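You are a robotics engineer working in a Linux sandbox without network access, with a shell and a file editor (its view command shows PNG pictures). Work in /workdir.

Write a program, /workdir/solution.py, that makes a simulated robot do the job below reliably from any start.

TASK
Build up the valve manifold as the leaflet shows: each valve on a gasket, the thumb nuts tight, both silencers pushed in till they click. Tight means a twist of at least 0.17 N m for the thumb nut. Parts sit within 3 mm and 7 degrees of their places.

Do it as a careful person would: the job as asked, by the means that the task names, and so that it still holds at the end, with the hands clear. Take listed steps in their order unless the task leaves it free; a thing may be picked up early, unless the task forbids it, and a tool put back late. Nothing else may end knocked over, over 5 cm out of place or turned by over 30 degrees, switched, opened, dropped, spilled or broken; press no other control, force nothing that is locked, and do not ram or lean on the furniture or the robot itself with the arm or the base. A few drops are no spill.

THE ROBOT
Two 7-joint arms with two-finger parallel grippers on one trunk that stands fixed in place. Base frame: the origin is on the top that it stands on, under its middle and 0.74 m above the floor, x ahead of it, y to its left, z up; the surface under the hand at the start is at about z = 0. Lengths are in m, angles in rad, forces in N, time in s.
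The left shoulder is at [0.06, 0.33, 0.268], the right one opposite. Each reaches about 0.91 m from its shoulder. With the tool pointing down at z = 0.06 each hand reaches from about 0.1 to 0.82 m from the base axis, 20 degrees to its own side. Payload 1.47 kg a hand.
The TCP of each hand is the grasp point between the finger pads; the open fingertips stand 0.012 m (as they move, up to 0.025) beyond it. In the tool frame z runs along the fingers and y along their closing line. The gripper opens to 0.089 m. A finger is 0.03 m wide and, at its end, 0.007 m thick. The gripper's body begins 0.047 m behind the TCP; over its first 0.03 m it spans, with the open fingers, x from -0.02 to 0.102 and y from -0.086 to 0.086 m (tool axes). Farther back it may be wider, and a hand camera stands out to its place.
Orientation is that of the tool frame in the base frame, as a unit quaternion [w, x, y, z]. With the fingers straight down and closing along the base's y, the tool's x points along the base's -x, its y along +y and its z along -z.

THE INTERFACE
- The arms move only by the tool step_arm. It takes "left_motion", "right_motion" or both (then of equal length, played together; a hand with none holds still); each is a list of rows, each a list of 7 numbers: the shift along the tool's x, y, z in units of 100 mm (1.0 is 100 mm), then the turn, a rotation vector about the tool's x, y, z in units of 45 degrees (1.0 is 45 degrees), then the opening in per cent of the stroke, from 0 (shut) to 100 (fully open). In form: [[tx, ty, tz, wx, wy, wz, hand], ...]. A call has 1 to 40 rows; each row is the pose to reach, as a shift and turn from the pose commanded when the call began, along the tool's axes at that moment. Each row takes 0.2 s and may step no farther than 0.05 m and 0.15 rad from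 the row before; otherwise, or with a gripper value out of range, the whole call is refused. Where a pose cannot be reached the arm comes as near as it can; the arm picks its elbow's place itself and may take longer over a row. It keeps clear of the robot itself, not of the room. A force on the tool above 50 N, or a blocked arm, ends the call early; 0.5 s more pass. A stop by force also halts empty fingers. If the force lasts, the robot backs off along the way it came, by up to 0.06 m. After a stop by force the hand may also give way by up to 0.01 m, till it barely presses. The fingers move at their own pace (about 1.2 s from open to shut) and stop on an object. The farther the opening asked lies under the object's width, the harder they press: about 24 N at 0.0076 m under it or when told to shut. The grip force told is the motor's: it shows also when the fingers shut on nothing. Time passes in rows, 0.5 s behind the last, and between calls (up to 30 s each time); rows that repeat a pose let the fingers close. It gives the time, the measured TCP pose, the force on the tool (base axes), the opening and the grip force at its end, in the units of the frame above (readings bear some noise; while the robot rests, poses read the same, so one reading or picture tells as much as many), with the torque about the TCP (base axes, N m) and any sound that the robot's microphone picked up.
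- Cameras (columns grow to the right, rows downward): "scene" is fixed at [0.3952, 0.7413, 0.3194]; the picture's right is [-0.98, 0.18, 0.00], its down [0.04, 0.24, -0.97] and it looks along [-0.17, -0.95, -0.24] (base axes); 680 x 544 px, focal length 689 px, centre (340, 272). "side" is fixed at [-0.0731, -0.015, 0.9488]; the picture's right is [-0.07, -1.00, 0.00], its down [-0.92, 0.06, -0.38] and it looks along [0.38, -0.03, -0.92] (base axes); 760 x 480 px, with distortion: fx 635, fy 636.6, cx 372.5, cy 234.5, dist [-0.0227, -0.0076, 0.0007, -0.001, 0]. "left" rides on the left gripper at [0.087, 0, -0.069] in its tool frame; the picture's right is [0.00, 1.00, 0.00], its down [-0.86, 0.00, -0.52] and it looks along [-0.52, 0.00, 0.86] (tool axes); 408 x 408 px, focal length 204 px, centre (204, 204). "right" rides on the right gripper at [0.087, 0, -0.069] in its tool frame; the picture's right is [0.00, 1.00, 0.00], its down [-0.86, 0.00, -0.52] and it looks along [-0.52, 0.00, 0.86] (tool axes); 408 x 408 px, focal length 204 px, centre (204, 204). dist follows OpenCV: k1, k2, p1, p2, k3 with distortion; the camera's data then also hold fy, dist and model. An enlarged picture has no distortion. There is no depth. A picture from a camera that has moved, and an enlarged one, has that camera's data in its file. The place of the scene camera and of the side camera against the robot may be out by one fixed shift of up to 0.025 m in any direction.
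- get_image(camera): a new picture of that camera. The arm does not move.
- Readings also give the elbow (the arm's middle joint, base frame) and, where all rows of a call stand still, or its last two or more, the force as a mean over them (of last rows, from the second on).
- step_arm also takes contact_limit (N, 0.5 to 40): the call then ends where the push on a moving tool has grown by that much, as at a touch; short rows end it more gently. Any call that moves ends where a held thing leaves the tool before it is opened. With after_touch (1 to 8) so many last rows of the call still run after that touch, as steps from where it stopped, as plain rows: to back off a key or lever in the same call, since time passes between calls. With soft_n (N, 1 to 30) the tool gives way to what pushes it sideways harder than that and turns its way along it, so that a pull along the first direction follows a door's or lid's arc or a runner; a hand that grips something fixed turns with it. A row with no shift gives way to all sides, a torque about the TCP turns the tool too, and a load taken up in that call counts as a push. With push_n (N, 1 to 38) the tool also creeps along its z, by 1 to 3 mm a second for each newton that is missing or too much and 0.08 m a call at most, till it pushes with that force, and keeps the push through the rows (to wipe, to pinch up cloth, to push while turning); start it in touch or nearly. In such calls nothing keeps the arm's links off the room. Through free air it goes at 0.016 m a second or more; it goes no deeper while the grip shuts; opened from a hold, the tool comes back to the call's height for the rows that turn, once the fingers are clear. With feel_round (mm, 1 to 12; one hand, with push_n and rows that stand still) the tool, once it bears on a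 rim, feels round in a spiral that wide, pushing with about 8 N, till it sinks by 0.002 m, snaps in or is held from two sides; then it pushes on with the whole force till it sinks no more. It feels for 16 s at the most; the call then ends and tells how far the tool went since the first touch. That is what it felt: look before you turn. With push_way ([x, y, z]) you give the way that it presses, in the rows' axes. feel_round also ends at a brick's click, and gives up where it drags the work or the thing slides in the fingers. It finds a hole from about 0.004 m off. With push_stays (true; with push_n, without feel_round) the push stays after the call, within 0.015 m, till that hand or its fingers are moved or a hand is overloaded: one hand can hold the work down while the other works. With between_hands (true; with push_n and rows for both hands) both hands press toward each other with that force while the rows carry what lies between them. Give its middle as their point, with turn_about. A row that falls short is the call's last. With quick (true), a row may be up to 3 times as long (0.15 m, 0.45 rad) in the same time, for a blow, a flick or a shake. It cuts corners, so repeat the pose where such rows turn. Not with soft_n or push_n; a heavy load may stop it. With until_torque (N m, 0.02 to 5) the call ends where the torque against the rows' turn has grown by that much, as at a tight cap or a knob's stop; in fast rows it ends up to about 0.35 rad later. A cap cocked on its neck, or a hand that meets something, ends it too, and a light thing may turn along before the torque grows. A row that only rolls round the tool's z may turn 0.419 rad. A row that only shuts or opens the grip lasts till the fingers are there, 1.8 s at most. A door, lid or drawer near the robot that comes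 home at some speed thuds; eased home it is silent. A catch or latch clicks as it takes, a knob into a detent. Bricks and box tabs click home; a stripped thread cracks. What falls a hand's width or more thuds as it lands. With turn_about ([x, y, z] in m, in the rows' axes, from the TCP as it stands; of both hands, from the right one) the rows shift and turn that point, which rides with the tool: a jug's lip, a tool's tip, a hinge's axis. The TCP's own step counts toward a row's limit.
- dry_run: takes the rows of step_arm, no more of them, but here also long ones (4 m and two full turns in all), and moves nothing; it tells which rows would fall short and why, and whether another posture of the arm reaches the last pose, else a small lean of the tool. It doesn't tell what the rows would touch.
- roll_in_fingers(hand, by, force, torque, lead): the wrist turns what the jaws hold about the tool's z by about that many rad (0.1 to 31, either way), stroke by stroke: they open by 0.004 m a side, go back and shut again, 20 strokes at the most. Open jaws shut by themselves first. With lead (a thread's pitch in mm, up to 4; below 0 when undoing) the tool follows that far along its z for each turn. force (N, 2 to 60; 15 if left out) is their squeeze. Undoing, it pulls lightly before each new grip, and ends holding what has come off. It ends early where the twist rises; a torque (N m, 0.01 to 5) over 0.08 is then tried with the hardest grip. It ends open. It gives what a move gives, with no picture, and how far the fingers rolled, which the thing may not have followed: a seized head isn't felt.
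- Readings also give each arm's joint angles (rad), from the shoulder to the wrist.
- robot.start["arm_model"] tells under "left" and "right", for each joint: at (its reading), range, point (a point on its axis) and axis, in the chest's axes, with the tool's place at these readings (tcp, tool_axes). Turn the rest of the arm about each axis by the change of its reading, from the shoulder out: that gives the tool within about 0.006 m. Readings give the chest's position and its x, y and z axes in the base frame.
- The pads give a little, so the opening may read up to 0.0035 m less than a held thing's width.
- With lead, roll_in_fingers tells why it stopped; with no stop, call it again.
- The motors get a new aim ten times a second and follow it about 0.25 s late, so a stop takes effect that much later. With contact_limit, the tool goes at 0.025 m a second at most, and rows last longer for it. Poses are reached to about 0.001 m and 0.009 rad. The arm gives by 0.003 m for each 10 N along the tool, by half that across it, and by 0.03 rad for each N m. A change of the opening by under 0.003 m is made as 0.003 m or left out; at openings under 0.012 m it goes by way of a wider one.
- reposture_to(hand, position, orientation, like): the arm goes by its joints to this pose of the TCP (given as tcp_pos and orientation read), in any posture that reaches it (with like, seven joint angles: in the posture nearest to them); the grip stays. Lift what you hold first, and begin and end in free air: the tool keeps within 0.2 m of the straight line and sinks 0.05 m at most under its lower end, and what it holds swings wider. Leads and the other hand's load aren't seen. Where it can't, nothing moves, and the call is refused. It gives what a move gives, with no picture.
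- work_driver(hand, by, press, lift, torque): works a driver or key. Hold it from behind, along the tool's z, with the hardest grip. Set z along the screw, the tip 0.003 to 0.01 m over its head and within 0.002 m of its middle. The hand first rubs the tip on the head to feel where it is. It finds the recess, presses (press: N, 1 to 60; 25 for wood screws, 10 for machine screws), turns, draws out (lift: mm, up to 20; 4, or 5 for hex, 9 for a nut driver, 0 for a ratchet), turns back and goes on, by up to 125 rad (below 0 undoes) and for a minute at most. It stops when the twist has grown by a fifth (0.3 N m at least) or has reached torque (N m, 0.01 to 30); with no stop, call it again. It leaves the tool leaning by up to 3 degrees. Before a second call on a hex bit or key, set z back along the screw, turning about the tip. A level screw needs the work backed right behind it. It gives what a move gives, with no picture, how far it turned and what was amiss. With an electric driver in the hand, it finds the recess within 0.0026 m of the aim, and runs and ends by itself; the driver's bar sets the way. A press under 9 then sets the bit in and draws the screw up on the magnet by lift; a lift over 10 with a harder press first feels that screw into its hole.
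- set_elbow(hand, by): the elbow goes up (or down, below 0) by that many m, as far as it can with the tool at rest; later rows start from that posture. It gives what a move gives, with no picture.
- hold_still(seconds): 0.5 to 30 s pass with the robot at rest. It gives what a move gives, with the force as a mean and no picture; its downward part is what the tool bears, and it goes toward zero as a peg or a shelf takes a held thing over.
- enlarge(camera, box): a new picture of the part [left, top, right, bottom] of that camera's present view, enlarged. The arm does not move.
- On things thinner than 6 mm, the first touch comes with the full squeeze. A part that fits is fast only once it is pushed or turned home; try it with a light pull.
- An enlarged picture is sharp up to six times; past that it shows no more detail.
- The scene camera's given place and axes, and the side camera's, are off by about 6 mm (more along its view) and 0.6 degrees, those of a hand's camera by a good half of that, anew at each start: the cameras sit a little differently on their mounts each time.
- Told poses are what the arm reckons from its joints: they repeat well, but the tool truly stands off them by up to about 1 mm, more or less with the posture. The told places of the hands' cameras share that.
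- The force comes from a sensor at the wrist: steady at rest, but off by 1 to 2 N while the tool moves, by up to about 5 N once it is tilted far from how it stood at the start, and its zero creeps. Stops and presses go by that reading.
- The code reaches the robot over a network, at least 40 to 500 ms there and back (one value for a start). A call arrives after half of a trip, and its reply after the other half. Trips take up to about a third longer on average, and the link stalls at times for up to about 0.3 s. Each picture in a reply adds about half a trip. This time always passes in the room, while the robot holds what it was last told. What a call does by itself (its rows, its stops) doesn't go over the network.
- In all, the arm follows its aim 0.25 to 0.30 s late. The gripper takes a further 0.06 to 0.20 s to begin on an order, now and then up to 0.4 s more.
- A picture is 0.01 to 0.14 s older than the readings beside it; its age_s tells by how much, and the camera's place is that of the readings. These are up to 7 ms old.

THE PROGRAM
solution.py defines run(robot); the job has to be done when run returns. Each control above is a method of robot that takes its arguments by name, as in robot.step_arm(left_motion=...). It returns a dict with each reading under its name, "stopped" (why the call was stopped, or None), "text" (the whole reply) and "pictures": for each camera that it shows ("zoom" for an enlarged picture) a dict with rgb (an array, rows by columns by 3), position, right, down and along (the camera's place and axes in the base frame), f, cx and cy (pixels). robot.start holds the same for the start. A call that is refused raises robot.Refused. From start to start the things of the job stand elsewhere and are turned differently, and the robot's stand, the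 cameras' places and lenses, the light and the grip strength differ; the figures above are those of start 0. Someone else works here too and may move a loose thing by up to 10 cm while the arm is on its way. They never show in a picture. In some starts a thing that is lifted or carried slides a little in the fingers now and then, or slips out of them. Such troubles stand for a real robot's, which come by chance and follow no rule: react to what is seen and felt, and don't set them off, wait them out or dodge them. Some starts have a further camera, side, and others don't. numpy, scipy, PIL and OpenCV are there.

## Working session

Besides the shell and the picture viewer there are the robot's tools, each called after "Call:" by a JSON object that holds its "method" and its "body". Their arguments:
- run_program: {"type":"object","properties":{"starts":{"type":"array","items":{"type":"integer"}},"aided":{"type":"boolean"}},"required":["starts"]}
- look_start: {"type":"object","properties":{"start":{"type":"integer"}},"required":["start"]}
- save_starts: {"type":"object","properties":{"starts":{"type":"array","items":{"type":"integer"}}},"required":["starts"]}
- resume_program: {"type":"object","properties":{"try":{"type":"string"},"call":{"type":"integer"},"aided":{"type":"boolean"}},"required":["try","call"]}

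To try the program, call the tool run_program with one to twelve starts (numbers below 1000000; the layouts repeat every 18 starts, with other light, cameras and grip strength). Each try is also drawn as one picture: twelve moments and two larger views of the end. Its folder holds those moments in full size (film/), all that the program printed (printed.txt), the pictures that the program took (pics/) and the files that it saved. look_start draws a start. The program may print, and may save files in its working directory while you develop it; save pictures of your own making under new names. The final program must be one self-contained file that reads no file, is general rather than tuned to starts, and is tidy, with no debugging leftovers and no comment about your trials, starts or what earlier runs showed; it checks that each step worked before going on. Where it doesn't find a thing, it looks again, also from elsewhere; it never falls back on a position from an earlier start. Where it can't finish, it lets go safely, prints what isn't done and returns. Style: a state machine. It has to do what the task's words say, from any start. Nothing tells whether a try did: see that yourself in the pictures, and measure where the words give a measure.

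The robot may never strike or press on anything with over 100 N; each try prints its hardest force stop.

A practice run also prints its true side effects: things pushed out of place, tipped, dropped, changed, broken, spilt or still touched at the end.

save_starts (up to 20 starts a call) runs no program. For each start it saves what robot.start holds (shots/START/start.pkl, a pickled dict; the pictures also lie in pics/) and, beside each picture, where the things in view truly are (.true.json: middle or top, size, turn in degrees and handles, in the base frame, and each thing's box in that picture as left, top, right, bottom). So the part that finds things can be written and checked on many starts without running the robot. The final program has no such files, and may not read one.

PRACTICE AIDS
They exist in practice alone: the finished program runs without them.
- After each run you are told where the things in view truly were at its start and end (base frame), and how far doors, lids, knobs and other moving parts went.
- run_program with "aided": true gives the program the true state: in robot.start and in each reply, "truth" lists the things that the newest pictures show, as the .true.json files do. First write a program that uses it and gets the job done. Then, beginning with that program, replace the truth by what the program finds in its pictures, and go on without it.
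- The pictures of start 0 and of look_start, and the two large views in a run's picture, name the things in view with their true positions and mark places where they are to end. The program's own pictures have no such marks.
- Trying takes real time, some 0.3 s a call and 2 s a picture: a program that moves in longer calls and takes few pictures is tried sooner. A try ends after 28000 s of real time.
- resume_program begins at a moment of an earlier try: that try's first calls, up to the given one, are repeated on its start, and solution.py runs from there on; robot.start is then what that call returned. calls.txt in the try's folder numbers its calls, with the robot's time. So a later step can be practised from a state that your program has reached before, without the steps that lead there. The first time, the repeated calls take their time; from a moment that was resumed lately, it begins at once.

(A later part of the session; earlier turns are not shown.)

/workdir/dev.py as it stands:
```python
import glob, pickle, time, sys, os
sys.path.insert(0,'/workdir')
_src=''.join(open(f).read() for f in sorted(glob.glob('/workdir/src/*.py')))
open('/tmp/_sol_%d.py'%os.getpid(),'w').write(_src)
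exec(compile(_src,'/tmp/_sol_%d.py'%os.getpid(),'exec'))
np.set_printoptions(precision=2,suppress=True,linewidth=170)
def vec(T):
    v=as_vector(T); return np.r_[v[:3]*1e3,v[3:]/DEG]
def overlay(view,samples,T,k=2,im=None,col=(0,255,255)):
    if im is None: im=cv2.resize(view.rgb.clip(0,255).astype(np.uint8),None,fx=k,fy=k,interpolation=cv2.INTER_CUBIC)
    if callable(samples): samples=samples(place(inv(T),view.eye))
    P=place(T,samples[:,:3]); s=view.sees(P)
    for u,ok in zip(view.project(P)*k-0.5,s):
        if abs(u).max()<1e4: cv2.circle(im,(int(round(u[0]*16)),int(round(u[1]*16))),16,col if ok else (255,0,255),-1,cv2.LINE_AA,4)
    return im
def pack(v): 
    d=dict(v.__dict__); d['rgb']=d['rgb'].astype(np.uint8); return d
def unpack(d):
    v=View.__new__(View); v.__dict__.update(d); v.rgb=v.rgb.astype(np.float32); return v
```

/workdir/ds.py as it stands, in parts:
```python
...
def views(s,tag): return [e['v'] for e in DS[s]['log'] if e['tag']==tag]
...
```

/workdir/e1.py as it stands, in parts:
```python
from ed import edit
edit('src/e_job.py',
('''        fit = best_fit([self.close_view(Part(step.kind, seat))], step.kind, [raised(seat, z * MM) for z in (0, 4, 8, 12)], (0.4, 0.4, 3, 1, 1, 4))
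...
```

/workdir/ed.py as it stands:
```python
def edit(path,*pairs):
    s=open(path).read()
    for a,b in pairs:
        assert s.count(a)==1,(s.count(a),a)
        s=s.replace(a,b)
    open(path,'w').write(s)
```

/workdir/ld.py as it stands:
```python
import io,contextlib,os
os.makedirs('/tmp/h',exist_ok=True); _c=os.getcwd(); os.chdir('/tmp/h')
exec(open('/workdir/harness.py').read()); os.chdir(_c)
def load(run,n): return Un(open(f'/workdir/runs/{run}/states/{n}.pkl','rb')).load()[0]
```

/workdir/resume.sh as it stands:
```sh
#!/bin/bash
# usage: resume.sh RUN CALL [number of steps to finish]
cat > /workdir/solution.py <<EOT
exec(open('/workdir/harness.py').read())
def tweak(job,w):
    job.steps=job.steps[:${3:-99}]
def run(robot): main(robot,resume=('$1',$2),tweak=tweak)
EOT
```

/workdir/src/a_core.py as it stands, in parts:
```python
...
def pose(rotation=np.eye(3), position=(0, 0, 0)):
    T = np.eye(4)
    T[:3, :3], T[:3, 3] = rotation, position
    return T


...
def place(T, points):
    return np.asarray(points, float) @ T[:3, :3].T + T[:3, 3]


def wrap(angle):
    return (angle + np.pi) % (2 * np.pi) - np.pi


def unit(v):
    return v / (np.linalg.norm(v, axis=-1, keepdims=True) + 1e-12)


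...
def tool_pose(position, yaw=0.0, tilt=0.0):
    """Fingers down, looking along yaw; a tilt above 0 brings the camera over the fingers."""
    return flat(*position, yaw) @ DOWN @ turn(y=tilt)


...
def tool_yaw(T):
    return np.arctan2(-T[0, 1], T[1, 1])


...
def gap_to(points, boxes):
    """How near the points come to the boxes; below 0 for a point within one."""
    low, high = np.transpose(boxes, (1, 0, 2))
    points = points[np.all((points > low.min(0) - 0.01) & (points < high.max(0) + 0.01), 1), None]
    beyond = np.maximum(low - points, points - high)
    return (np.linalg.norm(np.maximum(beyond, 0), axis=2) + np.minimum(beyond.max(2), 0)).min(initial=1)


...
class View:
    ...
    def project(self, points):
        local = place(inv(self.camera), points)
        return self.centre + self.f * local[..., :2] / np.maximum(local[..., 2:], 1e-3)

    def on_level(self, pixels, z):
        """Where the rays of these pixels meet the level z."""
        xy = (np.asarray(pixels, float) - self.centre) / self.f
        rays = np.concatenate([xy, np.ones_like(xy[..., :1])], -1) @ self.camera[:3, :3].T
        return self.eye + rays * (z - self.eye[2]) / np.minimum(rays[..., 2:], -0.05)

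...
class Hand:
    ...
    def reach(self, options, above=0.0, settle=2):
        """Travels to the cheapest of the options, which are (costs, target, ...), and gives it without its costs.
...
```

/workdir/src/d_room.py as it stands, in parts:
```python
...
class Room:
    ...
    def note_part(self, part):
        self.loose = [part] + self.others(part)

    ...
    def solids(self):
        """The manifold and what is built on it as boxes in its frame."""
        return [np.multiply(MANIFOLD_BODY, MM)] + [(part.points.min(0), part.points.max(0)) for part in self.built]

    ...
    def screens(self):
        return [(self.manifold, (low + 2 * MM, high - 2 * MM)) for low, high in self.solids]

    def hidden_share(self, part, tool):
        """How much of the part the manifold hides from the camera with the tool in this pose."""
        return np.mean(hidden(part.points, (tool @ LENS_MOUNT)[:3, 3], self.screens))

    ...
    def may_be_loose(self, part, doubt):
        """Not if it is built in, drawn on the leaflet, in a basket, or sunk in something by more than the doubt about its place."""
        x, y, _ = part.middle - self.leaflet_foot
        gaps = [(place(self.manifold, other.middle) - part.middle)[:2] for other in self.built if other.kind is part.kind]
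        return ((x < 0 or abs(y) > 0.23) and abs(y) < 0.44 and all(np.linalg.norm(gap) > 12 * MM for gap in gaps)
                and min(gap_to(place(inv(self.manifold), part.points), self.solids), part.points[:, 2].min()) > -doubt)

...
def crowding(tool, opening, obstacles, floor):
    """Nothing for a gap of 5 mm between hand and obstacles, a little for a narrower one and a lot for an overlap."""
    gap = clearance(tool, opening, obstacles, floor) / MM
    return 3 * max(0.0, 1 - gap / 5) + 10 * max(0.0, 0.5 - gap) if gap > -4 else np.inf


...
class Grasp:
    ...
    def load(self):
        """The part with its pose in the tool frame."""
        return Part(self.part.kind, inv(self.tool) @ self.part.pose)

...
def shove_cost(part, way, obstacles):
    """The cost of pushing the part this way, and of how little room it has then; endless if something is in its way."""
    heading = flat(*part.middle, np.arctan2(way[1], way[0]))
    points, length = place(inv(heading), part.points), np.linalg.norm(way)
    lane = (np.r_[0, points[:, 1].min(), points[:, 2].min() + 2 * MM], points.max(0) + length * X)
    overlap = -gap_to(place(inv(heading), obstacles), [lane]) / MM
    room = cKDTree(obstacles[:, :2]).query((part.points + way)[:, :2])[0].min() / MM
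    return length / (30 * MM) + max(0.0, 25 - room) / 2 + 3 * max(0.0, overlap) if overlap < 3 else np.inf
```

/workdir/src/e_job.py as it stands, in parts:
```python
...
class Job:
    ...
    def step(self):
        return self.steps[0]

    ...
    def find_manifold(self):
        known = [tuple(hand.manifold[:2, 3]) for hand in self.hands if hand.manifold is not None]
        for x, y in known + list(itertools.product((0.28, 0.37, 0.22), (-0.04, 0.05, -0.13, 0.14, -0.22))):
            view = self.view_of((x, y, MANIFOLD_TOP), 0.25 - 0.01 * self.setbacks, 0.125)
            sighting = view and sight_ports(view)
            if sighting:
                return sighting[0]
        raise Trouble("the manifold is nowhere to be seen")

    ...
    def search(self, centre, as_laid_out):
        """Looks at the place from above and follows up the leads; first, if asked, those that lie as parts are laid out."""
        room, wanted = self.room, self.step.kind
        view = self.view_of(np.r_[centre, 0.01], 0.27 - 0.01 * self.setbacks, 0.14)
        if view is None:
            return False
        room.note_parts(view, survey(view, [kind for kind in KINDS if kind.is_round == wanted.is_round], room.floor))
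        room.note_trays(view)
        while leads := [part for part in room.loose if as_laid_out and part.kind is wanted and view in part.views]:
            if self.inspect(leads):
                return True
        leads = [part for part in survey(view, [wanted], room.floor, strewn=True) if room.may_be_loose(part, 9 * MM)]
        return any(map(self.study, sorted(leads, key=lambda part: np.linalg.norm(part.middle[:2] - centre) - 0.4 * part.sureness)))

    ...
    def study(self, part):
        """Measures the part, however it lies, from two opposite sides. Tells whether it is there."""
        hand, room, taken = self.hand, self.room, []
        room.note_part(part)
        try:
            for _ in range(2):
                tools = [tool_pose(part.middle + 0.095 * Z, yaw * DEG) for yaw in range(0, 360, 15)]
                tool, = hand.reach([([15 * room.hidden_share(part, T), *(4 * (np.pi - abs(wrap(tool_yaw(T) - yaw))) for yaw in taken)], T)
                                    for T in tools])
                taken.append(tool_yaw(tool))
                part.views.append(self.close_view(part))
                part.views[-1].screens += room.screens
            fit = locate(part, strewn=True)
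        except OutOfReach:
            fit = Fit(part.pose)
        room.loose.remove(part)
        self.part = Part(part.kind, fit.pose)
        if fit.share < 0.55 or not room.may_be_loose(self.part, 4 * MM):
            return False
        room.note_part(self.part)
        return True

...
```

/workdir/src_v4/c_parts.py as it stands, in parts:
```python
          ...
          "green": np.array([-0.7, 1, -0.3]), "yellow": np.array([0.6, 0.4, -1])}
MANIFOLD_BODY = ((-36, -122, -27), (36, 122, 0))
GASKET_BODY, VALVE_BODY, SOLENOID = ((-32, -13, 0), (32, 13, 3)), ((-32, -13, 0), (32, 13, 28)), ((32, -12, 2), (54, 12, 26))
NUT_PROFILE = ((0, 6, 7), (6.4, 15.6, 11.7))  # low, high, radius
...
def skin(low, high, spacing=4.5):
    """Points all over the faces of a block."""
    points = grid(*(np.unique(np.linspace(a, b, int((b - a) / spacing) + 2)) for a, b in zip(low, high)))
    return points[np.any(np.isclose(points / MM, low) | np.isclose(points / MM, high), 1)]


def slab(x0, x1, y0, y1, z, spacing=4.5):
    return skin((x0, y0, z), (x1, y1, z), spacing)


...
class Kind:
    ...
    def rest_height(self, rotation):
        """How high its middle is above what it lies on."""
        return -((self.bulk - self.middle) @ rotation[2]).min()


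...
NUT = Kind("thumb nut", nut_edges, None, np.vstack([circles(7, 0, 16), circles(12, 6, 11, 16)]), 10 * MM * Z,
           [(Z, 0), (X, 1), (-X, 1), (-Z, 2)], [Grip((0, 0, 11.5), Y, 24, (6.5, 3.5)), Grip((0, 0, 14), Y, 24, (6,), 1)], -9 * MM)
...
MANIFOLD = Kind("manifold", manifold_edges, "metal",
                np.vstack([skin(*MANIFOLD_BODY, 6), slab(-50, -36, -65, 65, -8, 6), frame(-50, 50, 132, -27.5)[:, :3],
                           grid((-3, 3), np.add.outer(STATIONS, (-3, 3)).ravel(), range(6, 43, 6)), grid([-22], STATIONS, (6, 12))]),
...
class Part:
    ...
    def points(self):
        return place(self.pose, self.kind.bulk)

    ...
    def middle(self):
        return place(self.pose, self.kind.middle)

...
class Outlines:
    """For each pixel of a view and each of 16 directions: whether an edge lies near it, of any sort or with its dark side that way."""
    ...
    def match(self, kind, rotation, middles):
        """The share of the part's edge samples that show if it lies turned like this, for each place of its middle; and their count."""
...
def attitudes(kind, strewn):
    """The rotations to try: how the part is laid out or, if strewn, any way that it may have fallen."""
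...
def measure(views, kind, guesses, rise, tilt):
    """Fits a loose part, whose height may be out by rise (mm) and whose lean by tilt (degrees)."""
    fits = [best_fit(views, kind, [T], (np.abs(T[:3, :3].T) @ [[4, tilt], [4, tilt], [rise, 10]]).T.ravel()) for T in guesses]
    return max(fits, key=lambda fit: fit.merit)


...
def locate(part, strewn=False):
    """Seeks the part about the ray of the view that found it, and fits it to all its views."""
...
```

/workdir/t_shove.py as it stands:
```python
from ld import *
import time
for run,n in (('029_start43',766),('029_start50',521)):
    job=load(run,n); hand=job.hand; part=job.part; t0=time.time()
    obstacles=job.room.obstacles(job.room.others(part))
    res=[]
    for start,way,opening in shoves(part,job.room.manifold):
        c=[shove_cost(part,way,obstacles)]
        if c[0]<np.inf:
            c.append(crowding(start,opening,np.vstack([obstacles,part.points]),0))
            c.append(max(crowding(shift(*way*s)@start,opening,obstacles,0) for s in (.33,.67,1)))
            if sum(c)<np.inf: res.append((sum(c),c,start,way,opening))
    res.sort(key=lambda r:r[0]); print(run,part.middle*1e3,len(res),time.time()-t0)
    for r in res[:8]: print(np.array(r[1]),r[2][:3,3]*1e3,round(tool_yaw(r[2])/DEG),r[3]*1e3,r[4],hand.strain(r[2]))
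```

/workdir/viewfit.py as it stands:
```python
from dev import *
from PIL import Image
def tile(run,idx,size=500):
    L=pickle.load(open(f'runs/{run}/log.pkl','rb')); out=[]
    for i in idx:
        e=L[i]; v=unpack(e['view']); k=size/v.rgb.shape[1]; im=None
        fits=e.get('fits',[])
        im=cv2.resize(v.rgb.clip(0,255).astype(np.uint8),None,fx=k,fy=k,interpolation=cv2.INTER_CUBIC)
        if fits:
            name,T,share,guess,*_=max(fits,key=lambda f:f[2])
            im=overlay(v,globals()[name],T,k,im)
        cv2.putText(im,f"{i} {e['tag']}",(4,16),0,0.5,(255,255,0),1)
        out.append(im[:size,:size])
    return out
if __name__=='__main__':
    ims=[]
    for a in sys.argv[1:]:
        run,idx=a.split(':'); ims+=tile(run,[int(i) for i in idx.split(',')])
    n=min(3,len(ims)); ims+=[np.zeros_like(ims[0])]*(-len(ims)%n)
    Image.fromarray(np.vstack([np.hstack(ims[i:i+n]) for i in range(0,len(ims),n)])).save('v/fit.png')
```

```bash
cd /workdir && python - <<'EOF'
from ed import edit
edit('src/e_job.py',
("0.25 - 0.01 * self.setbacks, 0.125)","0.25 - 0.01 * (self.setbacks % 3), 0.125)"),
("0.27 - 0.01 * self.setbacks, 0.14)","0.27 - 0.01 * (self.setbacks % 3), 0.14)"),
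("""        hand, room, taken = self.hand, self.room, []
        room.note_part(part)
        try:
            for _ in range(2):
                tools = [tool_pose(part.middle + 0.095 * Z, yaw * DEG) for yaw in range(0, 360, 15)]
                tool, = hand.reach([([15 * room.hidden_share(part, T), *(4 * (np.pi - abs(wrap(tool_yaw(T) - yaw))) for yaw in taken)], T)
                                    for T in tools])
                taken.append(tool_yaw(tool))
""","""        hand, room, yaws = self.hand, self.room, []
        tools, obstacles = [tool_pose(part.middle + 0.095 * Z, yaw * DEG) for yaw in range(0, 360, 15)], room.obstacles([])

        def costs(tool):
            yield from (4 * (np.pi - abs(wrap(tool_yaw(tool) - yaw))) for yaw in yaws)
            yield 15 * room.hidden_share(part, tool)
            yield crowding(tool, hand.opening, obstacles, 0)

        room.note_part(part)
        try:
            for _ in range(2):
                tool, = hand.reach([(costs(tool), tool) for tool in tools])
                yaws.append(tool_yaw(tool))
"""))
edit('src/c_parts.py',
("MANIFOLD_BODY = ((-36, -122, -27), (36, 122, 0))\n","MANIFOLD_BODY, FITTINGS = ((-36, -122, -27), (36, 122, 0)), [((-50, y - 13, -27), (-36, y + 13, -8)) for y in STATIONS]\n"),
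("slab(-50, -36, -65, 65, -8, 6), frame","*(skin(*box, 6) for box in FITTINGS), frame"))
edit('src/d_room.py',
("[np.multiply(MANIFOLD_BODY, MM)] + [(part","[np.multiply(box, MM) for box in (MANIFOLD_BODY, *FITTINGS)] + [(part"),
("""        gaps = [(place(self.manifold, other.middle)""","""        points = np.vstack([part.points, part.middle])
        gaps = [(place(self.manifold, other.middle)"""),
("min(gap_to(place(inv(self.manifold), part.points), self.solids), part.points[:, 2].min())","min(gap_to(place(inv(self.manifold), points), self.solids), points[:, 2].min())"),
("""    \"\"\"The cost of pushing the part this way, and of how little room it has then; endless if something is in its way.\"\"\"
""","""    \"\"\"The cost of pushing the part this way, and of how little room it has then; endless if something is in its way.

    A round part may roll on, so it is not sent toward the table's open edge on the robot's side.
    \"\"\"
    if part.kind.is_round and unit(way)[0] < -0.3:
        return np.inf
"""))
EOF
python t_shove.py
cat > t_study.py <<'EOF'
from ld import *
import glob
rows=[]
for d in sorted(glob.glob('runs/02[6-9]_*')+glob.glob('runs/03*')):
    run=d.split('/')[1]
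    try: L=pickle.load(open(d+'/log.pkl','rb'))
    except Exception: continue
    ns=sorted(int(f.split('/')[-1][:-4]) for f in glob.glob(d+'/states/*.pkl'))
    for i,e in enumerate(L):
        for name,T,share,guess,who in e.get('fits',[]):
            if who!='study' or name not in('nut_edges','silencer_edges'): continue
            try: job=load(run,max(n for n in ns if n<=e['n']))
            except Exception as x: continue
            kind=job.step.kind; views=[unpack(L[i-1]['view']),unpack(e['view'])]
            for v in views: v.screens=v.screens[:9]+job.room.screens
            fit=measure(views,kind,[T],4,12); p=Part(kind,fit.pose)
            c=place(fit.pose,(0,0,0.008 if kind is NUT else 0.0255))
            true=any(t['name']==kind.name and np.linalg.norm(c-t['centre'])<0.004 for t in e['truth'])
            rows.append((kind.name[:3],true,job.room.may_be_loose(p,0.004),round(share,2),round(fit.share,2),fit.count,run,i,(p.middle*1e3).round()))
pickle.dump(rows,open('/tmp/rows.pkl','wb'))
for k in('thu','sil'):
    print(k,'TRUE'); [print('  ',r[2:]) for r in sorted((r for r in rows if r[0]==k and r[1]),key=lambda r:r[4])[:8]]
    print(k,'PHANTOM plausible'); [print('  ',r[2:]) for r in sorted((r for r in rows if r[0]==k and not r[1] and r[2]),key=lambda r:-r[4])[:10]]
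    print(k,'implausible true',[r for r in rows if r[0]==k and r[1] and not r[2]], sum(r[0]==k and r[1] for r in rows),sum(r[0]==k and not r[1] for r in rows))
EOF
python t_study.py
```

```text
029_start43 [285.48 -66.65  46.97] 48 3.223076581954956
[11.24  0.    0.  ] [253.34 -90.66  71.05] 0 [90.    0.02 -0.02] 0.038 0.38841520429281007
[11.24  0.    0.  ] [253.34 -90.66  71.05] -180 [90.    0.02 -0.02] 0.038 0.16247699406958177
[11.24  0.    0.  ] [253.34 -90.66  77.25] 0 [90.    0.02 -0.02] 0.038 0.3884110532078447
[11.24  0.    0.  ] [253.34 -90.66  77.25] -180 [90.    0.02 -0.02] 0.038 0.16247186790131254
[11.24  0.54  0.95] [253.33 -42.66  71.04] 0 [90.    0.02 -0.02] 0.038 0.36102011446386706
[11.24  0.54  0.95] [253.33 -42.66  71.04] -180 [90.    0.02 -0.02] 0.038 0.16352902024582566
[11.24  0.54  0.95] [253.33 -42.66  77.24] -180 [90.    0.02 -0.02] 0.038 0.1635467097731946
[11.24  0.54  0.95] [253.33 -42.66  77.24] 0 [90.    0.02 -0.02] 0.038 0.36102054417623125
029_start50 [ 309.75 -236.4    13.53] 32 3.1418139934539795
[7.81 0.   0.  ] [ 277.47 -236.36   37.8 ] 0 [90.   -0.09 -0.01] 0.0 2.4546976326582337
[7.81 0.   0.  ] [ 277.47 -236.36   37.8 ] 180 [90.   -0.09 -0.01] 0.0 2.0668083032125657
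[7.81 0.   0.  ] [ 277.47 -236.35   44.05] 0 [90.   -0.09 -0.01] 0.0 2.39852555532193
[7.81 0.   0.  ] [ 277.47 -236.35   44.05] 180 [90.   -0.09 -0.01] 0.0 2.0106387449813035
[12.47  0.    0.  ] [ 277.47 -236.36   37.8 ] 0 [50.   -0.05 -0.  ] 0.0 2.4546976326582337
[12.47  0.    0.  ] [ 277.47 -236.36   37.8 ] 180 [50.   -0.05 -0.  ] 0.0 2.0668083032125657
[12.47  0.    0.  ] [ 277.47 -236.35   44.05] 0 [50.   -0.05 -0.  ] 0.0 2.39852555532193
[12.47  0.    0.  ] [ 277.47 -236.35   44.05] 180 [50.   -0.05 -0.  ] 0.0 2.0106387449813035
thu TRUE
   (np.True_, np.float64(0.51), np.float64(0.6), 203, '029_start43', 141, array([286., -67.,  45.]))
   (np.True_, np.float64(0.46), np.float64(0.6), 119, '029_start43', 327, array([287., -63.,  44.]))
   (np.True_, np.float64(0.55), np.float64(0.64), 150, '029_start43', 125, array([285., -67.,  47.]))
   (np.True_, np.float64(0.56), np.float64(0.66), 154, '029_start43', 137, array([285., -67.,  47.]))
   (np.True_, np.float64(0.57), np.float64(0.7), 151, '029_start43', 121, array([286., -67.,  47.]))
   (np.True_, np.float64(0.57), np.float64(0.7), 153, '029_start43', 133, array([286., -67.,  47.]))
   (np.True_, np.float64(0.57), np.float64(0.71), 150, '029_start43', 117, array([286., -67.,  47.]))
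   (np.True_, np.float64(0.56), np.float64(0.73), 149, '029_start43', 129, array([286., -67.,  47.]))
thu PHANTOM plausible
   (np.True_, np.float64(0.52), np.float64(0.69), 116, '031_start43', 55, array([261., -50.,  50.]))
   (np.True_, np.float64(0.51), np.float64(0.61), 203, '029_start43', 249, array([286., -67.,  48.]))
   (np.True_, np.float64(0.58), np.float64(0.61), 122, '031_start43', 111, array([261., -51.,  52.]))
   (np.True_, np.float64(0.51), np.float64(0.6), 162, '029_start43', 164, array([285., -66.,  47.]))
   (np.True_, np.float64(0.46), np.float64(0.56), 184, '031_start43', 37, array([ 316., -168.,   23.]))
   (np.True_, np.float64(0.47), np.float64(0.54), 197, '029_start43', 347, array([ 337., -305.,   21.]))
   (np.True_, np.float64(0.43), np.float64(0.52), 183, '029_start43', 155, array([ 337., -304.,   21.]))
   (np.True_, np.float64(0.5), np.float64(0.52), 143, '029_start43', 285, array([255., -91.,  42.]))
   (np.True_, np.float64(0.5), np.float64(0.51), 224, '031_start43', 11, array([ 307., -268.,   16.]))
   (np.True_, np.float64(0.51), np.float64(0.51), 184, '031_start43', 35, array([ 316., -294.,   14.]))
thu implausible true [('thu', True, False, np.float64(0.74), np.float64(0.88), 151, '029_start43', 197, array([301., -40.,  75.])), ('thu', True, False, np.float64(0.85), np.float64(0.84), 147, '031_start43', 68, array([302.,   9.,  75.])), ('thu', True, False, np.float64(0.78), np.float64(0.86), 147, '031_start43', 116, array([302.,  10.,  75.]))] 35 179
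sil TRUE
   (np.True_, np.float64(0.88), np.float64(0.85), 188, '029_start45', 119, array([ 298., -286.,   14.]))
   (np.True_, np.float64(0.94), np.float64(0.9), 190, '029_start45', 106, array([ 332., -231.,   15.]))
   (np.True_, np.float64(0.91), np.float64(0.91), 188, '029_start40', 118, array([ 282., -199.,    9.]))
   (np.True_, np.float64(0.93), np.float64(0.92), 190, '029_start47', 116, array([ 297., -430.,   14.]))
   (np.True_, np.float64(0.88), np.float64(0.92), 188, '029_start47', 136, array([ 306., -397.,   14.]))
   (np.True_, np.float64(0.93), np.float64(0.93), 188, '029_start46', 120, array([ 309., -219.,   14.]))
   (np.True_, np.float64(0.94), np.float64(0.93), 190, '029_start48', 130, array([ 285., -408.,   14.]))
   (np.True_, np.float64(0.95), np.float64(0.95), 188, '029_start40', 122, array([ 283., -196.,    9.]))
sil PHANTOM plausible
sil implausible true [] 15 9
```

```bash
cd /workdir && python - <<'EOF'
from ed import edit
edit('src/e_job.py',("if fit.share < 0.55 or not room.may_be_loose(self.part, 4 * MM):","if fit.share < 0.6 or not room.may_be_loose(self.part, 4 * MM):"))
EOF
./resume.sh 030_start43 812 1
```

```text
(no output)
```

Call:
{"method": "resume_program", "body": {"try": "030_start43", "call": 812, "aided": true}}

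```text
start 43: the program ran to its end; ended at 1962 s after 376 calls; force stops 0; side effects: none; picture: runs/032_start43/film.png
truly, at the start (base frame, m): valve gasket middle [0.268, 0.276, 0.019], turned -90.0 degrees; solenoid valve middle [0.367, 0.168, 0.019], turned -90.0 degrees; valve gasket middle [0.268, 0.222, 0.019], turned -90.0 degrees; solenoid valve middle [0.367, 0.276, 0.019], turned -90.0 degrees; valve gasket middle [0.268, 0.168, 0.019], turned -90.0 degrees; solenoid valve middle [0.367, 0.222, 0.019], turned -90.0 degrees; thumb nut middle [0.256, -0.259, 0.013], turned 54.0 degrees; thumb nut middle [0.268, -0.302, 0.013], turned 90.0 degrees; thumb nut middle [0.268, -0.356, 0.013], turned 90.0 degrees; silencer middle [0.306, -0.259, 0.013], turned 114.0 degrees; silencer middle [0.328, -0.301, 0.013], turned 159.0 degrees; yellow parts tray middle [0.303, -0.302, 0.011], turned -90.0 degrees; leaflet middle [0.538, -0.04, 0.133], turned -90.0 degrees; valve manifold middle [0.303, -0.04, 0.038], turned -90.0 degrees; folded blue t-shirt middle [0.553, -0.533, 0.031], turned -89.0 degrees; blue t-shirt middle [0.302, -0.569, 0.04], its own corners (two of the hem, then the upper outer ends) [[0.347, -0.628, 0.006], [0.298, -0.592, 0.005], [0.309, -0.47, 0.005], [0.385, -0.608, 0.005]], the middle of its top edge [0.295, -0.544, 0.061], 17% lying open
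truly, at the end (base frame, m): valve gasket middle [0.303, -0.09, 0.035], turned -91.0 degrees; solenoid valve middle [0.313, 0.011, 0.05], turned -89.0 degrees; solenoid valve middle [0.314, -0.04, 0.05], turned -91.0 degrees; solenoid valve middle [0.314, -0.09, 0.05], turned -90.0 degrees; thumb nut middle [0.303, -0.09, 0.072], turned 158.0 degrees; thumb nut middle [0.303, 0.01, 0.072], turned 28.0 degrees; silencer middle [0.307, -0.259, 0.013], turned 15.0 degrees; silencer middle [0.325, -0.309, 0.013], turned -112.0 degrees; orange t-shirt middle [0.302, 0.491, 0.04], its own corners (two of the hem, then the upper outer ends) [[0.346, 0.432, 0.006], [0.298, 0.468, 0.005], [0.308, 0.59, 0.005], [0.385, 0.452, 0.005]], the middle of its top edge [0.295, 0.516, 0.061], 17% lying open; blue t-shirt middle [0.302, -0.569, 0.04], its own corners (two of the hem, then the upper outer ends) [[0.347, -0.628, 0.006], [0.298, -0.592, 0.005], [0.309, -0.47, 0.005], [0.385, -0.608, 0.005]], the middle of its top edge [0.295, -0.544, 0.061], 17% lying open; shirt basket middle [0.3, 0.495, 0.025], turned -90.0 degrees; shirt basket middle [0.3, -0.565, 0.025], turned -90.0 degrees; yellow parts tray middle [0.303, -0.302, 0.011], turned -90.0 degrees; grey valve tray middle [0.323, 0.222, 0.009], turned -90.0 degrees; folded blue t-shirt middle [0.553, -0.533, 0.031], turned -89.0 degrees; folded blue t-shirt middle [0.562, -0.528, 0.01], turned -91.0 degrees
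The manifold is built.
```

```bash
cd /workdir && cut -c1-200 runs/032_start43/o.txt | grep -vE "until_torque" | head -100
```

```text
PICK #812 0s cpu 1 thumb nut on station 3
SHOVE #812 0s cpu 1 thumb nut on station 3
   #818 1302s {'contact_limit': 5} 33 | None | [254.6 -90.5  76.8] F [0.7, 0.4, -1.0] T [-0.06, 0.11, 0.0] w 0.0384 0.1 q7 0.869
   #819 1307s {'contact_limit': 8} 23 | None | [344.2 -90.8  76.9] F [0.6, 0.3, -0.8] T [-0.05, 0.1, -0.01] w 0.0384 0.0 q7 0.7
   #820 1308s {'contact_limit': 8} 2 | None | [340.8 -90.6  76.7] F [0.6, 0.1, -1.0] T [-0.01, 0.1, 0.0] w 0.0384 0.1 q7 0.705
FIND #821 1309s cpu 4 thumb nut on station 3
   stock v0 strewn=False 5.4s sil[382,-48,35]0.81 sil[347,-18,13]0.79 thu[331,-87,79]0.77 sil[350,-70,35]0.75 thu-X[306,-40,89]0.72 thu[324,-43,73]0.72 thu-X[307,7,91]0.65 grey yellow
   stock v0 strewn=True 8.7s thu-X[310,-40,92]0.78 thu[331,-87,79]0.77 thu-X[307,7,91]0.75 thu-X[485,-20,18]0.74 thu[389,-49,19]0.72 thu[349,-88,77]0.66 grey yellow
   truth ('thumb nut', [0.391, -0.046, 0.012], 18.0, 90)
   truth ('thumb nut', [0.391, -0.046, 0.012], 18.0, 90)
   fit study v2 share 0.55 moved [   6.11   -0.73   -0.57 -175.92    0.06   -2.32] at [389.75 -46.89   6.61] up [-0.35 -0.03 -0.94]
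   study -> False
   fit study v4 share 0.58 moved [12.53 -4.93  0.3  33.12 58.18 28.44] at [321.18 -91.53  66.29] up [-0.44  0.12 -0.89]
   study -> False
   fit study v6 share 0.44 moved [   7.49   -4.87   -6.31 -116.42   31.34   87.56] at [351.52 -89.92  58.87] up [-0.99 -0.    0.13]
   study -> False
   stock v7 strewn=False 3.7s sil[307,-263,12]0.99 sil[332,-302,13]0.97 sil-X[317,-158,12]0.70 grey yellow
   stock v7 strewn=True 5.5s thu-X[326,-158,18]0.77 thu[316,-293,16]0.73 thu[307,-169,17]0.64 thu[337,-170,19]0.63 grey yellow
   truth ('silencer', [0.328, -0.3, 0.013], 66.0, 90)
   truth ('silencer', [0.328, -0.3, 0.013], 66.0, 90)
   fit study v9 share 0.44 moved [   7.48   -2.72   16.55 -150.22  -11.89   64.66] at [ 320.29 -287.83    8.26] up [-0.68 -0.02  0.73]
   study -> False
   fit study v11 share 0.47 moved [-10.29  -8.87   5.25  -0.79  22.39   3.7 ] at [ 315.31 -177.85   24.92] up [-1.   -0.   -0.01]
   study -> False
   fit study v13 share 0.52 moved [ -0.34   7.64  25.19 174.6    6.18 -40.34] at [ 328.88 -155.98   24.96] up [-1.   -0.    0.03]
   study -> False
   stock v14 strewn=False 5.1s sil[325,-95,94]0.78 sil[377,-52,36]0.78 sil[260,-72,13]0.77 sil[303,-251,13]0.72 thu-X[301,-46,92]0.67 thu[259,2,17]0.67 thu[262,-46,38]0.66 thu[322,-77,77]0.66 grey yel
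   stock v14 strewn=True 6.9s thu-X[302,-47,93]0.75 thu[322,-77,78]0.71 thu[383,-51,17]0.69 thu[325,-91,80]0.68 thu[302,-246,17]0.66 thu-X[325,-3,49]0.66 grey yellow
   fit study v16 share 0.52 moved [  16.58   -1.74    8.52 -151.86   19.77  -42.02] at [329.09 -92.63  63.51] up [-0.65 -0.01 -0.76]
   study -> False
   fit study v18 share 0.55 moved [19.46 -4.27 -2.7   9.37 27.13  3.56] at [327.51 -88.56  57.6 ] up [-0.91  0.03 -0.41]
   study -> False
   truth ('thumb nut', [0.391, -0.046, 0.012], 18.0, 90)
   truth ('thumb nut', [0.391, -0.046, 0.012], 18.0, 90)
   fit study v20 share 0.55 moved [  1.07  -4.8    2.93 149.19  35.31  62.97] at [389.11 -49.55  11.19] up [-0.03  0.01 -1.  ]
   study -> False
   truth ('silencer', [0.307, -0.259, 0.013], 15.0, 90)
   truth ('silencer', [0.307, -0.259, 0.013], 15.0, 90)
   fit study v22 share 0.44 moved [  4.43  -4.07   0.07 -37.57   1.93  85.23] at [ 305.76 -245.39    6.25] up [-0.36 -0.06  0.93]
   study -> False
   stock v23 strewn=False 3.5s sil[308,-264,12]0.98 sil[332,-302,14]0.95 sil[258,-95,33]0.75 grey yellow
   stock v23 strewn=True 4.8s thu[311,-268,19]0.72 thu[263,-95,16]0.69 thu[279,-167,16]0.65 thu[313,-295,17]0.62 thu[339,-305,18]0.60 grey yellow
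   truth ('silencer', [0.307, -0.259, 0.013], 15.0, 90)
   truth ('silencer', [0.307, -0.259, 0.013], 15.0, 90)
   fit study v25 share 0.36 moved [  2.79   1.95  22.69 178.67  -0.33  -8.79] at [ 300.95 -272.9    12.26] up [-0.9   0.03  0.44]
   study -> False
   fit study v27 share 0.57 moved [-8.   -3.89 -2.19 -1.77 -7.7   0.02] at [ 275.8  -155.9    25.09] up [-1.   -0.    0.04]
   study -> False
   truth ('silencer', [0.328, -0.3, 0.013], 66.0, 90)
   truth ('silencer', [0.328, -0.3, 0.013], 66.0, 90)
   fit study v29 share 0.44 moved [ 7.17 -0.87  7.45 -7.42 18.96 -0.38] at [ 312.8  -297.55    9.98] up [-0.95  0.01 -0.3 ]
   study -> False
   fit study v31 share 0.59 moved [ 2.16  2.12 -1.7   4.83 -1.5  -0.  ] at [258.35 -89.06   6.4 ] up [-0.66  0.13  0.74]
   study -> False
   truth ('silencer', [0.328, -0.3, 0.013], 66.0, 90)
   truth ('silencer', [0.328, -0.3, 0.013], 66.0, 90)
   fit study v33 share 0.51 moved [  3.05   0.83  18.95 171.19   2.68 -31.71] at [ 335.26 -313.75   17.32] up [-1.    0.    0.06]
   study -> False
   stock v34 strewn=False 4.6s sil[332,-301,13]0.96 sil-X[312,-525,35]0.69 thu[279,-398,17]0.68 sil[400,-443,35]0.67 thu[248,-398,17]0.66 sil-X[327,-499,35]0.66 sil-X[266,-511,12]0.66 thu[393,-434,18]
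   stock v34 strewn=True 6.8s thu[314,-294,18]0.74 thu-X[431,-515,18]0.69 thu[431,-466,18]0.68 thu[408,-448,22]0.65 thu[336,-302,16]0.62 grey yellow
   fit study v36 share 0.33 moved [ 0.33 -0.2   0.19 -1.    0.71 -0.  ] at [ 400.76 -442.8    24.76] up [-0.95  0.02 -0.32]
   study -> False
   truth ('silencer', [0.328, -0.3, 0.013], 66.0, 90)
   truth ('silencer', [0.328, -0.3, 0.013], 66.0, 90)
   fit study v38 share 0.45 moved [ 10.58  -0.53  13.82 151.21   8.   -91.7 ] at [ 320.39 -286.44   13.29] up [-0.96  0.    0.29]
   study -> False
   fit study v40 share 0.32 moved [-1.28  0.48  0.2   0.61 -0.62 -0.  ] at [ 421.26 -465.49   15.25] up [-0.9   0.    0.44]
   study -> False
   truth ('silencer', [0.328, -0.3, 0.013], 66.0, 90)
   truth ('silencer', [0.328, -0.3, 0.013], 66.0, 90)
   fit study v42 share 0.45 moved [ 2.51  3.93 -3.21  9.43 18.23 -0.49] at [ 327.9  -310.22    8.88] up [-1.   -0.    0.07]
   study -> False
   stock v43 strewn=False 4.8s thu[388,-44,16]0.77 thu-X[301,15,92]0.75 thu-X[301,-32,91]0.75 thu[324,14,78]0.72 sil[259,-24,13]0.71 thu[326,-33,75]0.68 sil[259,29,14]0.66 grey yellow
   truth ('thumb nut', [0.391, -0.046, 0.012], 18.0, 90)
   fit inspect v44 share 0.69 moved [ 0.46 -0.54 -0.07 -1.12  0.1  -0.  ] at [391.45 -53.56  16.01] up [-1. -0. -0.]
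PICK #1046 1711s cpu 122 thumb nut on station 3
   #1053 1724s {'contact_limit': 5} 21 | None | [389.2 -46.3  37.3] F [1.8, 0.1, -1.8] T [0.05, 0.28, 0.06] w 0.0288 0.1 q7 -1.578
   #1055 1727s {'contact_limit': 12} 6 | None | [389.8 -46.8  67. ] F [1.5, 0.1, -2.0] T [0.05, 0.25, 0.06] w 0.024 27.9 q7 -1.525
   grasp [388.32 -42.5   15.97] (0, 0, 11.5) depth 6.5 yaw -74 roll 0 tilt 12 gap 0.0025 width 0.024 27.9 held [-11.89   0.    19.24  -0.    77.8   -0.  ]
SET_ASIDE #1055 1727s cpu 122 thumb nut on station 3
   #1060 1736s {'contact_limit': 5} 11 | row 3: TOUCH | [ 343.8 -299.4   55.6] F [2.0, 0.8, 0.7] T [0.03, 0.26, 0.05] w 0.024 27.8 q7 -2.053
   yaw -80 tilt 12 [-0.02 -0.38  0.01  2.84  0.3   0.74 -1.98]
FIND #1062 1739s cpu 126 thumb nut on station 3
   truth ('thumb nut', [0.359, -0.292, 0.017], 31.0, 90) ('silencer', [0.325, -0.309, 0.013], -112.0, 90)
   truth ('thumb nut', [0.359, -0.292, 0.017], 31.0, 90) ('silencer', [0.325, -0.309, 0.013], -112.0, 90)
   fit study v46 share 0.52 moved [ -1.27  13.62   7.68  -5.24 -37.97 174.82] at [ 355.87 -297.2    32.89] up [-1.   -0.   -0.06]
   study -> False
   stock v47 strewn=False 2.9s sil[307,-264,13]0.99 sil[328,-311,13]0.98 sil-X[462,-247,12]0.76 sil[354,-294,35]0.70 grey yellow
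   stock v47 strewn=True 4.7s thu-X[449,-246,18]0.76 thu[358,-291,16]0.75 thu[311,-302,16]0.66 thu[309,-268,18]0.64 thu[324,-168,18]0.60 grey yellow
   truth ('thumb nut', [0.359, -0.292, 0.017], 31.0, 90)
   truth ('thumb nut', [0.359, -0.292, 0.017], 31.0, 90)
   fit study v49 share 0.76 moved [-1.3   0.17  0.98  0.54 -6.93  0.23] at [ 362.42 -298.77   17.94] up [-1.    0.    0.01]
   study -> True
PICK #1087 1781s cpu 139 thumb nut on station 3
   #1094 1800s {'contact_limit': 5} 20 | None | [ 350.1 -278.4   39.2] F [-2.2, 1.4, -0.9] T [-0.13, -0.23, 0.19] w 0.0312 0.0 q7 2.843
   #1096 1803s {'contact_limit': 12} 6 | None | [ 349.8 -278.9   69.1] F [-1.9, 1.3, -1.9] T [-0.18, -0.23, 0.16] w 0.0244 28.3 q7 2.737
   grasp [ 354.97 -286.92   18.15] (0, 0, 14) depth 6.0 yaw 122 roll 0 tilt 55 gap 0.0035 width 0.0244 28.3 held [ -3.62   0.    31.55 172.07   0.   -52.85]
CARRY #1096 1803s cpu 139 thumb nut on station 3
   truth ('thumb nut', [0.359, -0.292, 0.047], 32.0, 90)
   fit follow_load v50 share 0.70 moved [-0.57  0.18 -0.64 -0.08 -1.02 -0.  ] at [ 362.77 -299.63   47.52] up [ 1.   -0.   -0.01]
```

```bash
cd /workdir && python viewfit.py 032_start43:1,2,19,20,45,46
```

```text
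(no output)
```

View /workdir/v/fit.png

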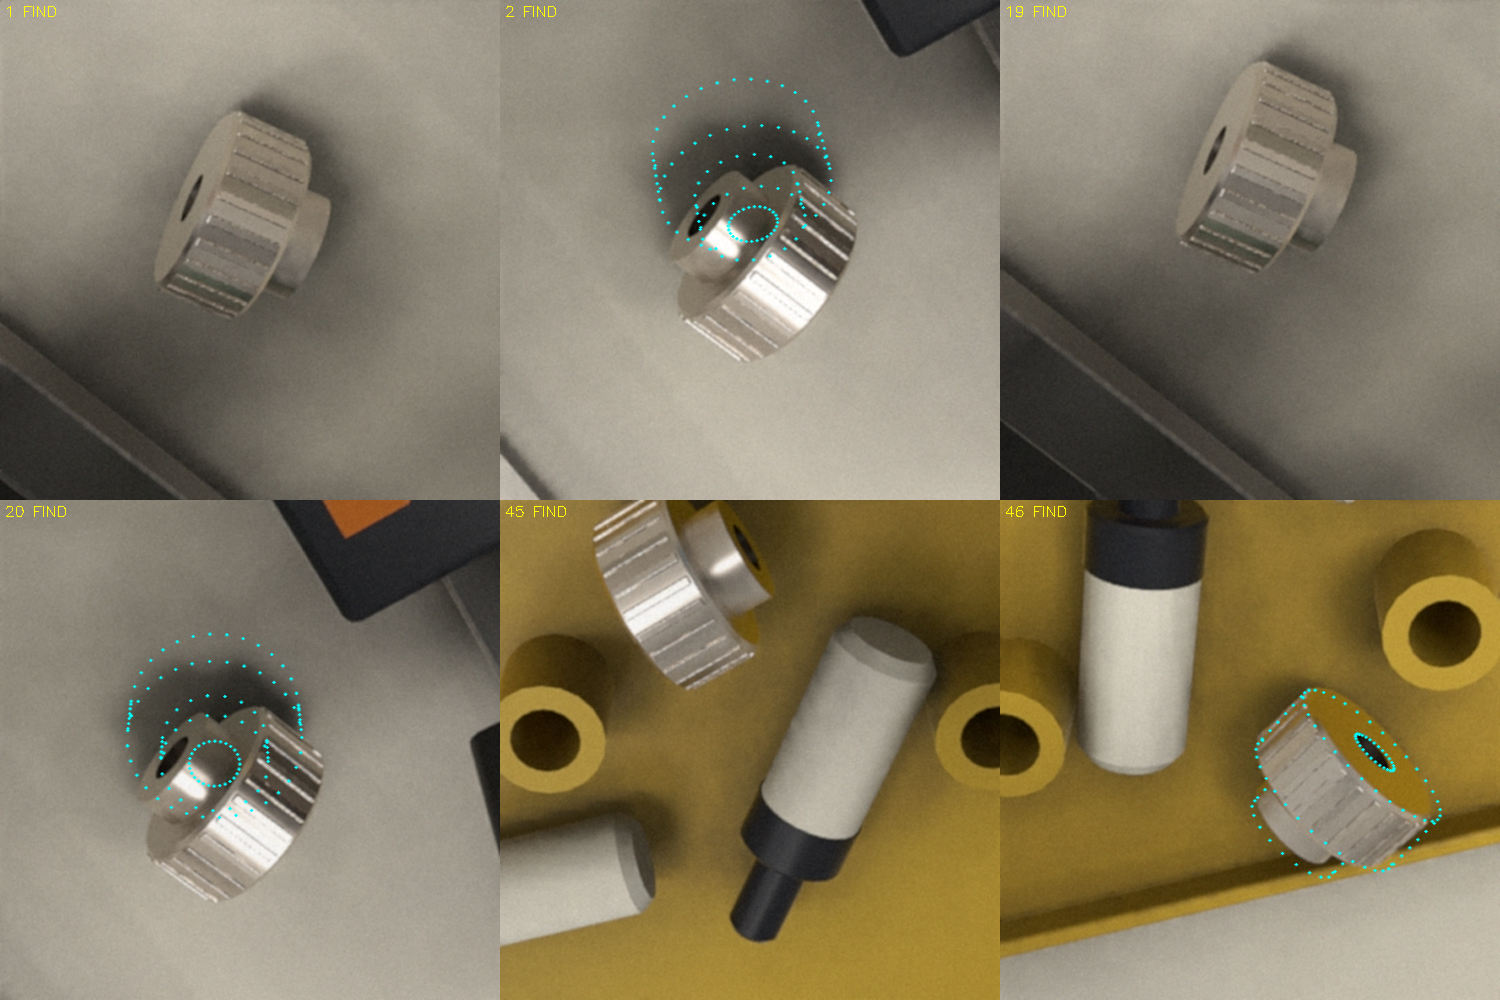

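```bash
cd /workdir && cat > mkstudy.py <<'EOF'
from ld import *
import glob
out=[]
for d in sorted(glob.glob('runs/02[6-9]_*')+glob.glob('runs/03*')+glob.glob('runs/04*')):
    run=d.split('/')[1]
    try: L=pickle.load(open(d+'/log.pkl','rb'))
    except Exception: continue
    ns=sorted(int(f.split('/')[-1][:-4]) for f in glob.glob(d+'/states/*.pkl'))
    for i,e in enumerate(L):
        for name,T,share,guess,who in e.get('fits',[]):
            if who!='study' or name not in('nut_edges',): continue
            try: job=load(run,max(n for n in ns if n<=e['n']))
            except Exception as x: continue
            c=place(guess,(0,0,0.008))
            near=[t for t in e['truth'] if t['name']=='thumb nut' and np.linalg.norm((c-t['centre'])[:2])<0.015]
            if not near or near[0]['centre'][2]>0.07: continue
            j=i-2
            while j>=0 and L[j]['tag']=='FIND' and L[j]['view']['camera'][2,3]<0.225: j-=1
            idx=([j] if j>=0 and L[j]['tag']=='FIND' else [])+[i-1,i]
            vs=[dict(L[k]['view']) for k in idx]
            for v in vs[-2:]: v['screens']=v['screens'][:9]+job.room.screens
            out.append(dict(run=run,i=i,views=vs,guess=guess,truth=near[0],share=share))
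pickle.dump(out,open('studyset.pkl','wb')); print(len(out))
EOF
python mkstudy.py
cat > t_loc.py <<'EOF'
from dev import *
S=pickle.load(open('studyset.pkl','rb')); bad=0; t0=time.time()
for s in S[int(sys.argv[1])::int(sys.argv[2])]:
    p=Part(NUT,s['guess'],[unpack(v) for v in s['views']]); fit=locate(p,True)
    err=np.linalg.norm(place(fit.pose,(0,0,0.008))-s['truth']['centre'])*1e3; tilt=np.arccos(np.clip(fit.pose[2,2],-1,1))/DEG
    ok=err<3.5 and abs(tilt-s['truth']['tilt'])<12 and fit.share>=0.6; bad+=not ok
    print(s['run'],s['i'],len(p.views),'was %.2f now %.2f err %.1f tilt %d/%d'%(s['share'],fit.share,err,tilt,s['truth']['tilt']),'' if ok else 'BAD',flush=True)
print('bad',bad,time.time()-t0)
EOF
export OMP_NUM_THREADS=1 OPENBLAS_NUM_THREADS=1; python t_loc.py 0 2 > /tmp/a.txt & python t_loc.py 1 2 > /tmp/b.txt; wait; cat /tmp/a.txt /tmp/b.txt | sort
```

```text
38
028_start37 112 3 was 0.61 now 0.68 err 0.8 tilt 90/90 
028_start40 99 3 was 0.79 now 0.79 err 0.8 tilt 144/141 
029_start40 72 3 was 0.79 now 0.79 err 1.2 tilt 4/0 
029_start40 93 3 was 0.70 now 0.70 err 1.0 tilt 87/90 
029_start43 113 3 was 0.66 now 0.76 err 2.4 tilt 84/90 
029_start43 117 2 was 0.57 now 0.73 err 2.3 tilt 85/90 
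029_start43 121 2 was 0.57 now 0.69 err 2.4 tilt 85/90 
029_start43 125 2 was 0.55 now 0.67 err 2.4 tilt 87/90 
029_start43 129 2 was 0.56 now 0.72 err 2.3 tilt 85/90 
029_start43 133 2 was 0.57 now 0.71 err 2.3 tilt 85/90 
029_start43 137 2 was 0.56 now 0.66 err 2.6 tilt 89/90 
029_start43 141 2 was 0.51 now 0.67 err 2.2 tilt 87/90 
029_start43 164 3 was 0.51 now 0.66 err 4.8 tilt 89/90 BAD
029_start43 249 3 was 0.51 now 0.63 err 4.9 tilt 88/90 BAD
029_start43 327 3 was 0.46 now 0.61 err 8.7 tilt 136/90 BAD
029_start43 72 3 was 0.76 now 0.78 err 1.4 tilt 5/0 
029_start43 89 3 was 0.55 now 0.80 err 2.1 tilt 88/90 
029_start45 75 3 was 0.82 now 0.82 err 1.7 tilt 164/162 
029_start45 77 3 was 0.76 now 0.52 err 1.3 tilt 178/180 BAD
029_start45 79 3 was 0.80 now 0.36 err 5.0 tilt 93/90 BAD
029_start46 90 3 was 0.79 now 0.79 err 1.7 tilt 8/0 
029_start48 90 3 was 0.79 now 0.79 err 1.0 tilt 1/0 
029_start50 100 2 was 0.87 now 0.87 err 1.1 tilt 42/44 
029_start50 104 2 was 0.89 now 0.89 err 1.1 tilt 42/44 
029_start50 108 2 was 0.89 now 0.89 err 1.2 tilt 42/44 
029_start50 112 2 was 0.93 now 0.93 err 1.0 tilt 42/44 
029_start50 67 3 was 0.82 now 0.82 err 1.9 tilt 5/0 
029_start50 80 3 was 0.87 now 0.87 err 1.1 tilt 41/44 
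029_start50 84 2 was 0.91 now 0.91 err 0.9 tilt 42/44 
029_start50 88 2 was 0.88 now 0.88 err 1.1 tilt 42/44 
029_start50 92 2 was 0.87 now 0.87 err 0.8 tilt 42/44 
029_start50 96 2 was 0.91 now 0.91 err 1.1 tilt 42/44 
030_start43 13 2 was 0.85 now 0.85 err 2.4 tilt 87/90 
030_start43 17 2 was 0.80 now 0.80 err 2.1 tilt 88/90 
030_start43 9 3 was 0.81 now 0.81 err 1.9 tilt 87/90 
032_start43 2 3 was 0.55 now 0.55 err 13.5 tilt 159/90 BAD
032_start43 20 3 was 0.55 now 0.76 err 1.3 tilt 88/90 
032_start43 49 3 was 0.76 now 0.76 err 1.3 tilt 89/90 
bad 3 65.42507123947144
bad 3 74.3328800201416
```

```bash
cd /workdir && cat > t_loc2.py <<'EOF'
from dev import *
S=pickle.load(open('studyset.pkl','rb'))
s=[s for s in S if s['run']=='032_start43' and s['i']==2][0]; s2=[s for s in S if s['run']=='032_start43' and s['i']==20][0]
T=locate(Part(NUT,s2['guess'],[unpack(v) for v in s2['views']]),True).pose
part=Part(NUT,s['guess'],[unpack(v) for v in s['views']]); kind=NUT
f=measure(part.views,NUT,[T],4,12); print('true fit',f.share,f.count,f.merit, Part(NUT,f.pose).middle*1e3, part.middle*1e3, part.pose[2,:3])
O=[Outlines(v,GREY,part.middle) for v in part.views]
print([o.match(NUT,f.pose[:3,:3],Part(NUT,f.pose).middle[None]) for o in O])
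far=part.views[0]; aside=9
ray = far.on_level(far.project(part.middle), part.middle[2] + np.arange(-30, 36, 2)[:, None] * MM)
places = (ray[ray[:, 2] > -2 * MM, None] + slab(-aside, aside, -aside, aside, 0, 2.1)).reshape(-1, 3)
G=[]
for rotation in attitudes(kind, True):
    middles, merits = places, np.zeros(len(places))
    for outlines in O:
        if len(middles):
            shares, count = outlines.match(kind, rotation, middles)
            middles, merits = middles[shares > 0.45], (merits + count * (shares - 0.5))[shares > 0.45]
    if len(middles): G.append((merits.max(),middles[merits.argmax()]*1e3,np.arccos(np.clip(rotation[:,2]@f.pose[:3,2],-1,1))/DEG,kind.rest_height(rotation)))
G.sort(key=lambda g:-g[0])
for g in G[:14]: print(g)
print([ (i,g) for i,g in enumerate(G) if g[2]<15])
EOF
python t_loc2.py
```

```text
true fit 0.6993006993006993 286 56.99999999999999 [389.98 -44.23  12.81] [388.66 -48.58  18.67] [-0.38 -0.03  0.93]
[(array([0.77]), 85), (array([0.97]), 79), (array([0.97]), 122)]
(np.float64(131.55201590061188), array([388.31, -45.77,  12.67]), np.float64(102.24695388249111), np.float64(0.012655329302919021))
(np.float64(128.161215364933), array([387.82, -48.23,  -1.33]), np.float64(97.03896481281083), np.float64(0.010096191465682846))
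(np.float64(125.99877911806107), array([389.82, -50.23,  -1.33]), np.float64(112.32819264116164), np.float64(0.010096191465682846))
(np.float64(124.2774241566658), array([387.39, -50.1 ,   2.67]), np.float64(110.47599409218549), np.float64(0.010096191465682846))
(np.float64(121.88400053977966), array([386.74, -45.9 ,   8.67]), np.float64(84.1535679360332), np.float64(0.012655329302919021))
(np.float64(120.3256043791771), array([391.6 , -50.17,   0.67]), np.float64(128.73643575593485), np.float64(0.012655329302919021))
(np.float64(119.59551924467087), array([389.39, -50.1 ,   2.67]), np.float64(90.81973821358537), np.float64(0.006000000000000002))
(np.float64(118.09796434640884), array([389.82, -50.23,  -1.33]), np.float64(101.25661790038356), np.float64(0.010096191465682846))
(np.float64(114.83004903793335), array([386.95, -47.97,   6.67]), np.float64(80.28378240078989), np.float64(0.010096191465682846))
(np.float64(114.82647657394409), array([389.82, -48.23,  -1.33]), np.float64(97.01303544597071), np.float64(0.01265532930291902))
(np.float64(114.82420086860657), array([387.17, -50.04,   4.67]), np.float64(119.08479637633008), np.float64(0.012655329302919021))
(np.float64(111.6073334813118), array([390.31, -45.77,  12.67]), np.float64(52.734725278183), np.float64(0.01265532930291902))
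(np.float64(110.54486566781998), array([387.82, -50.23,  -1.33]), np.float64(114.4503528621902), np.float64(0.012655329302919021))
(np.float64(110.43021947145462), array([386.95, -47.97,   6.67]), np.float64(66.81682718422675), np.float64(0.012655329302919021))
[(14, (np.float64(109.6083517074585), array([388.31, -45.77,  12.67]), np.float64(1.6209887530940563), np.float64(0.011897338336485727)))]
```

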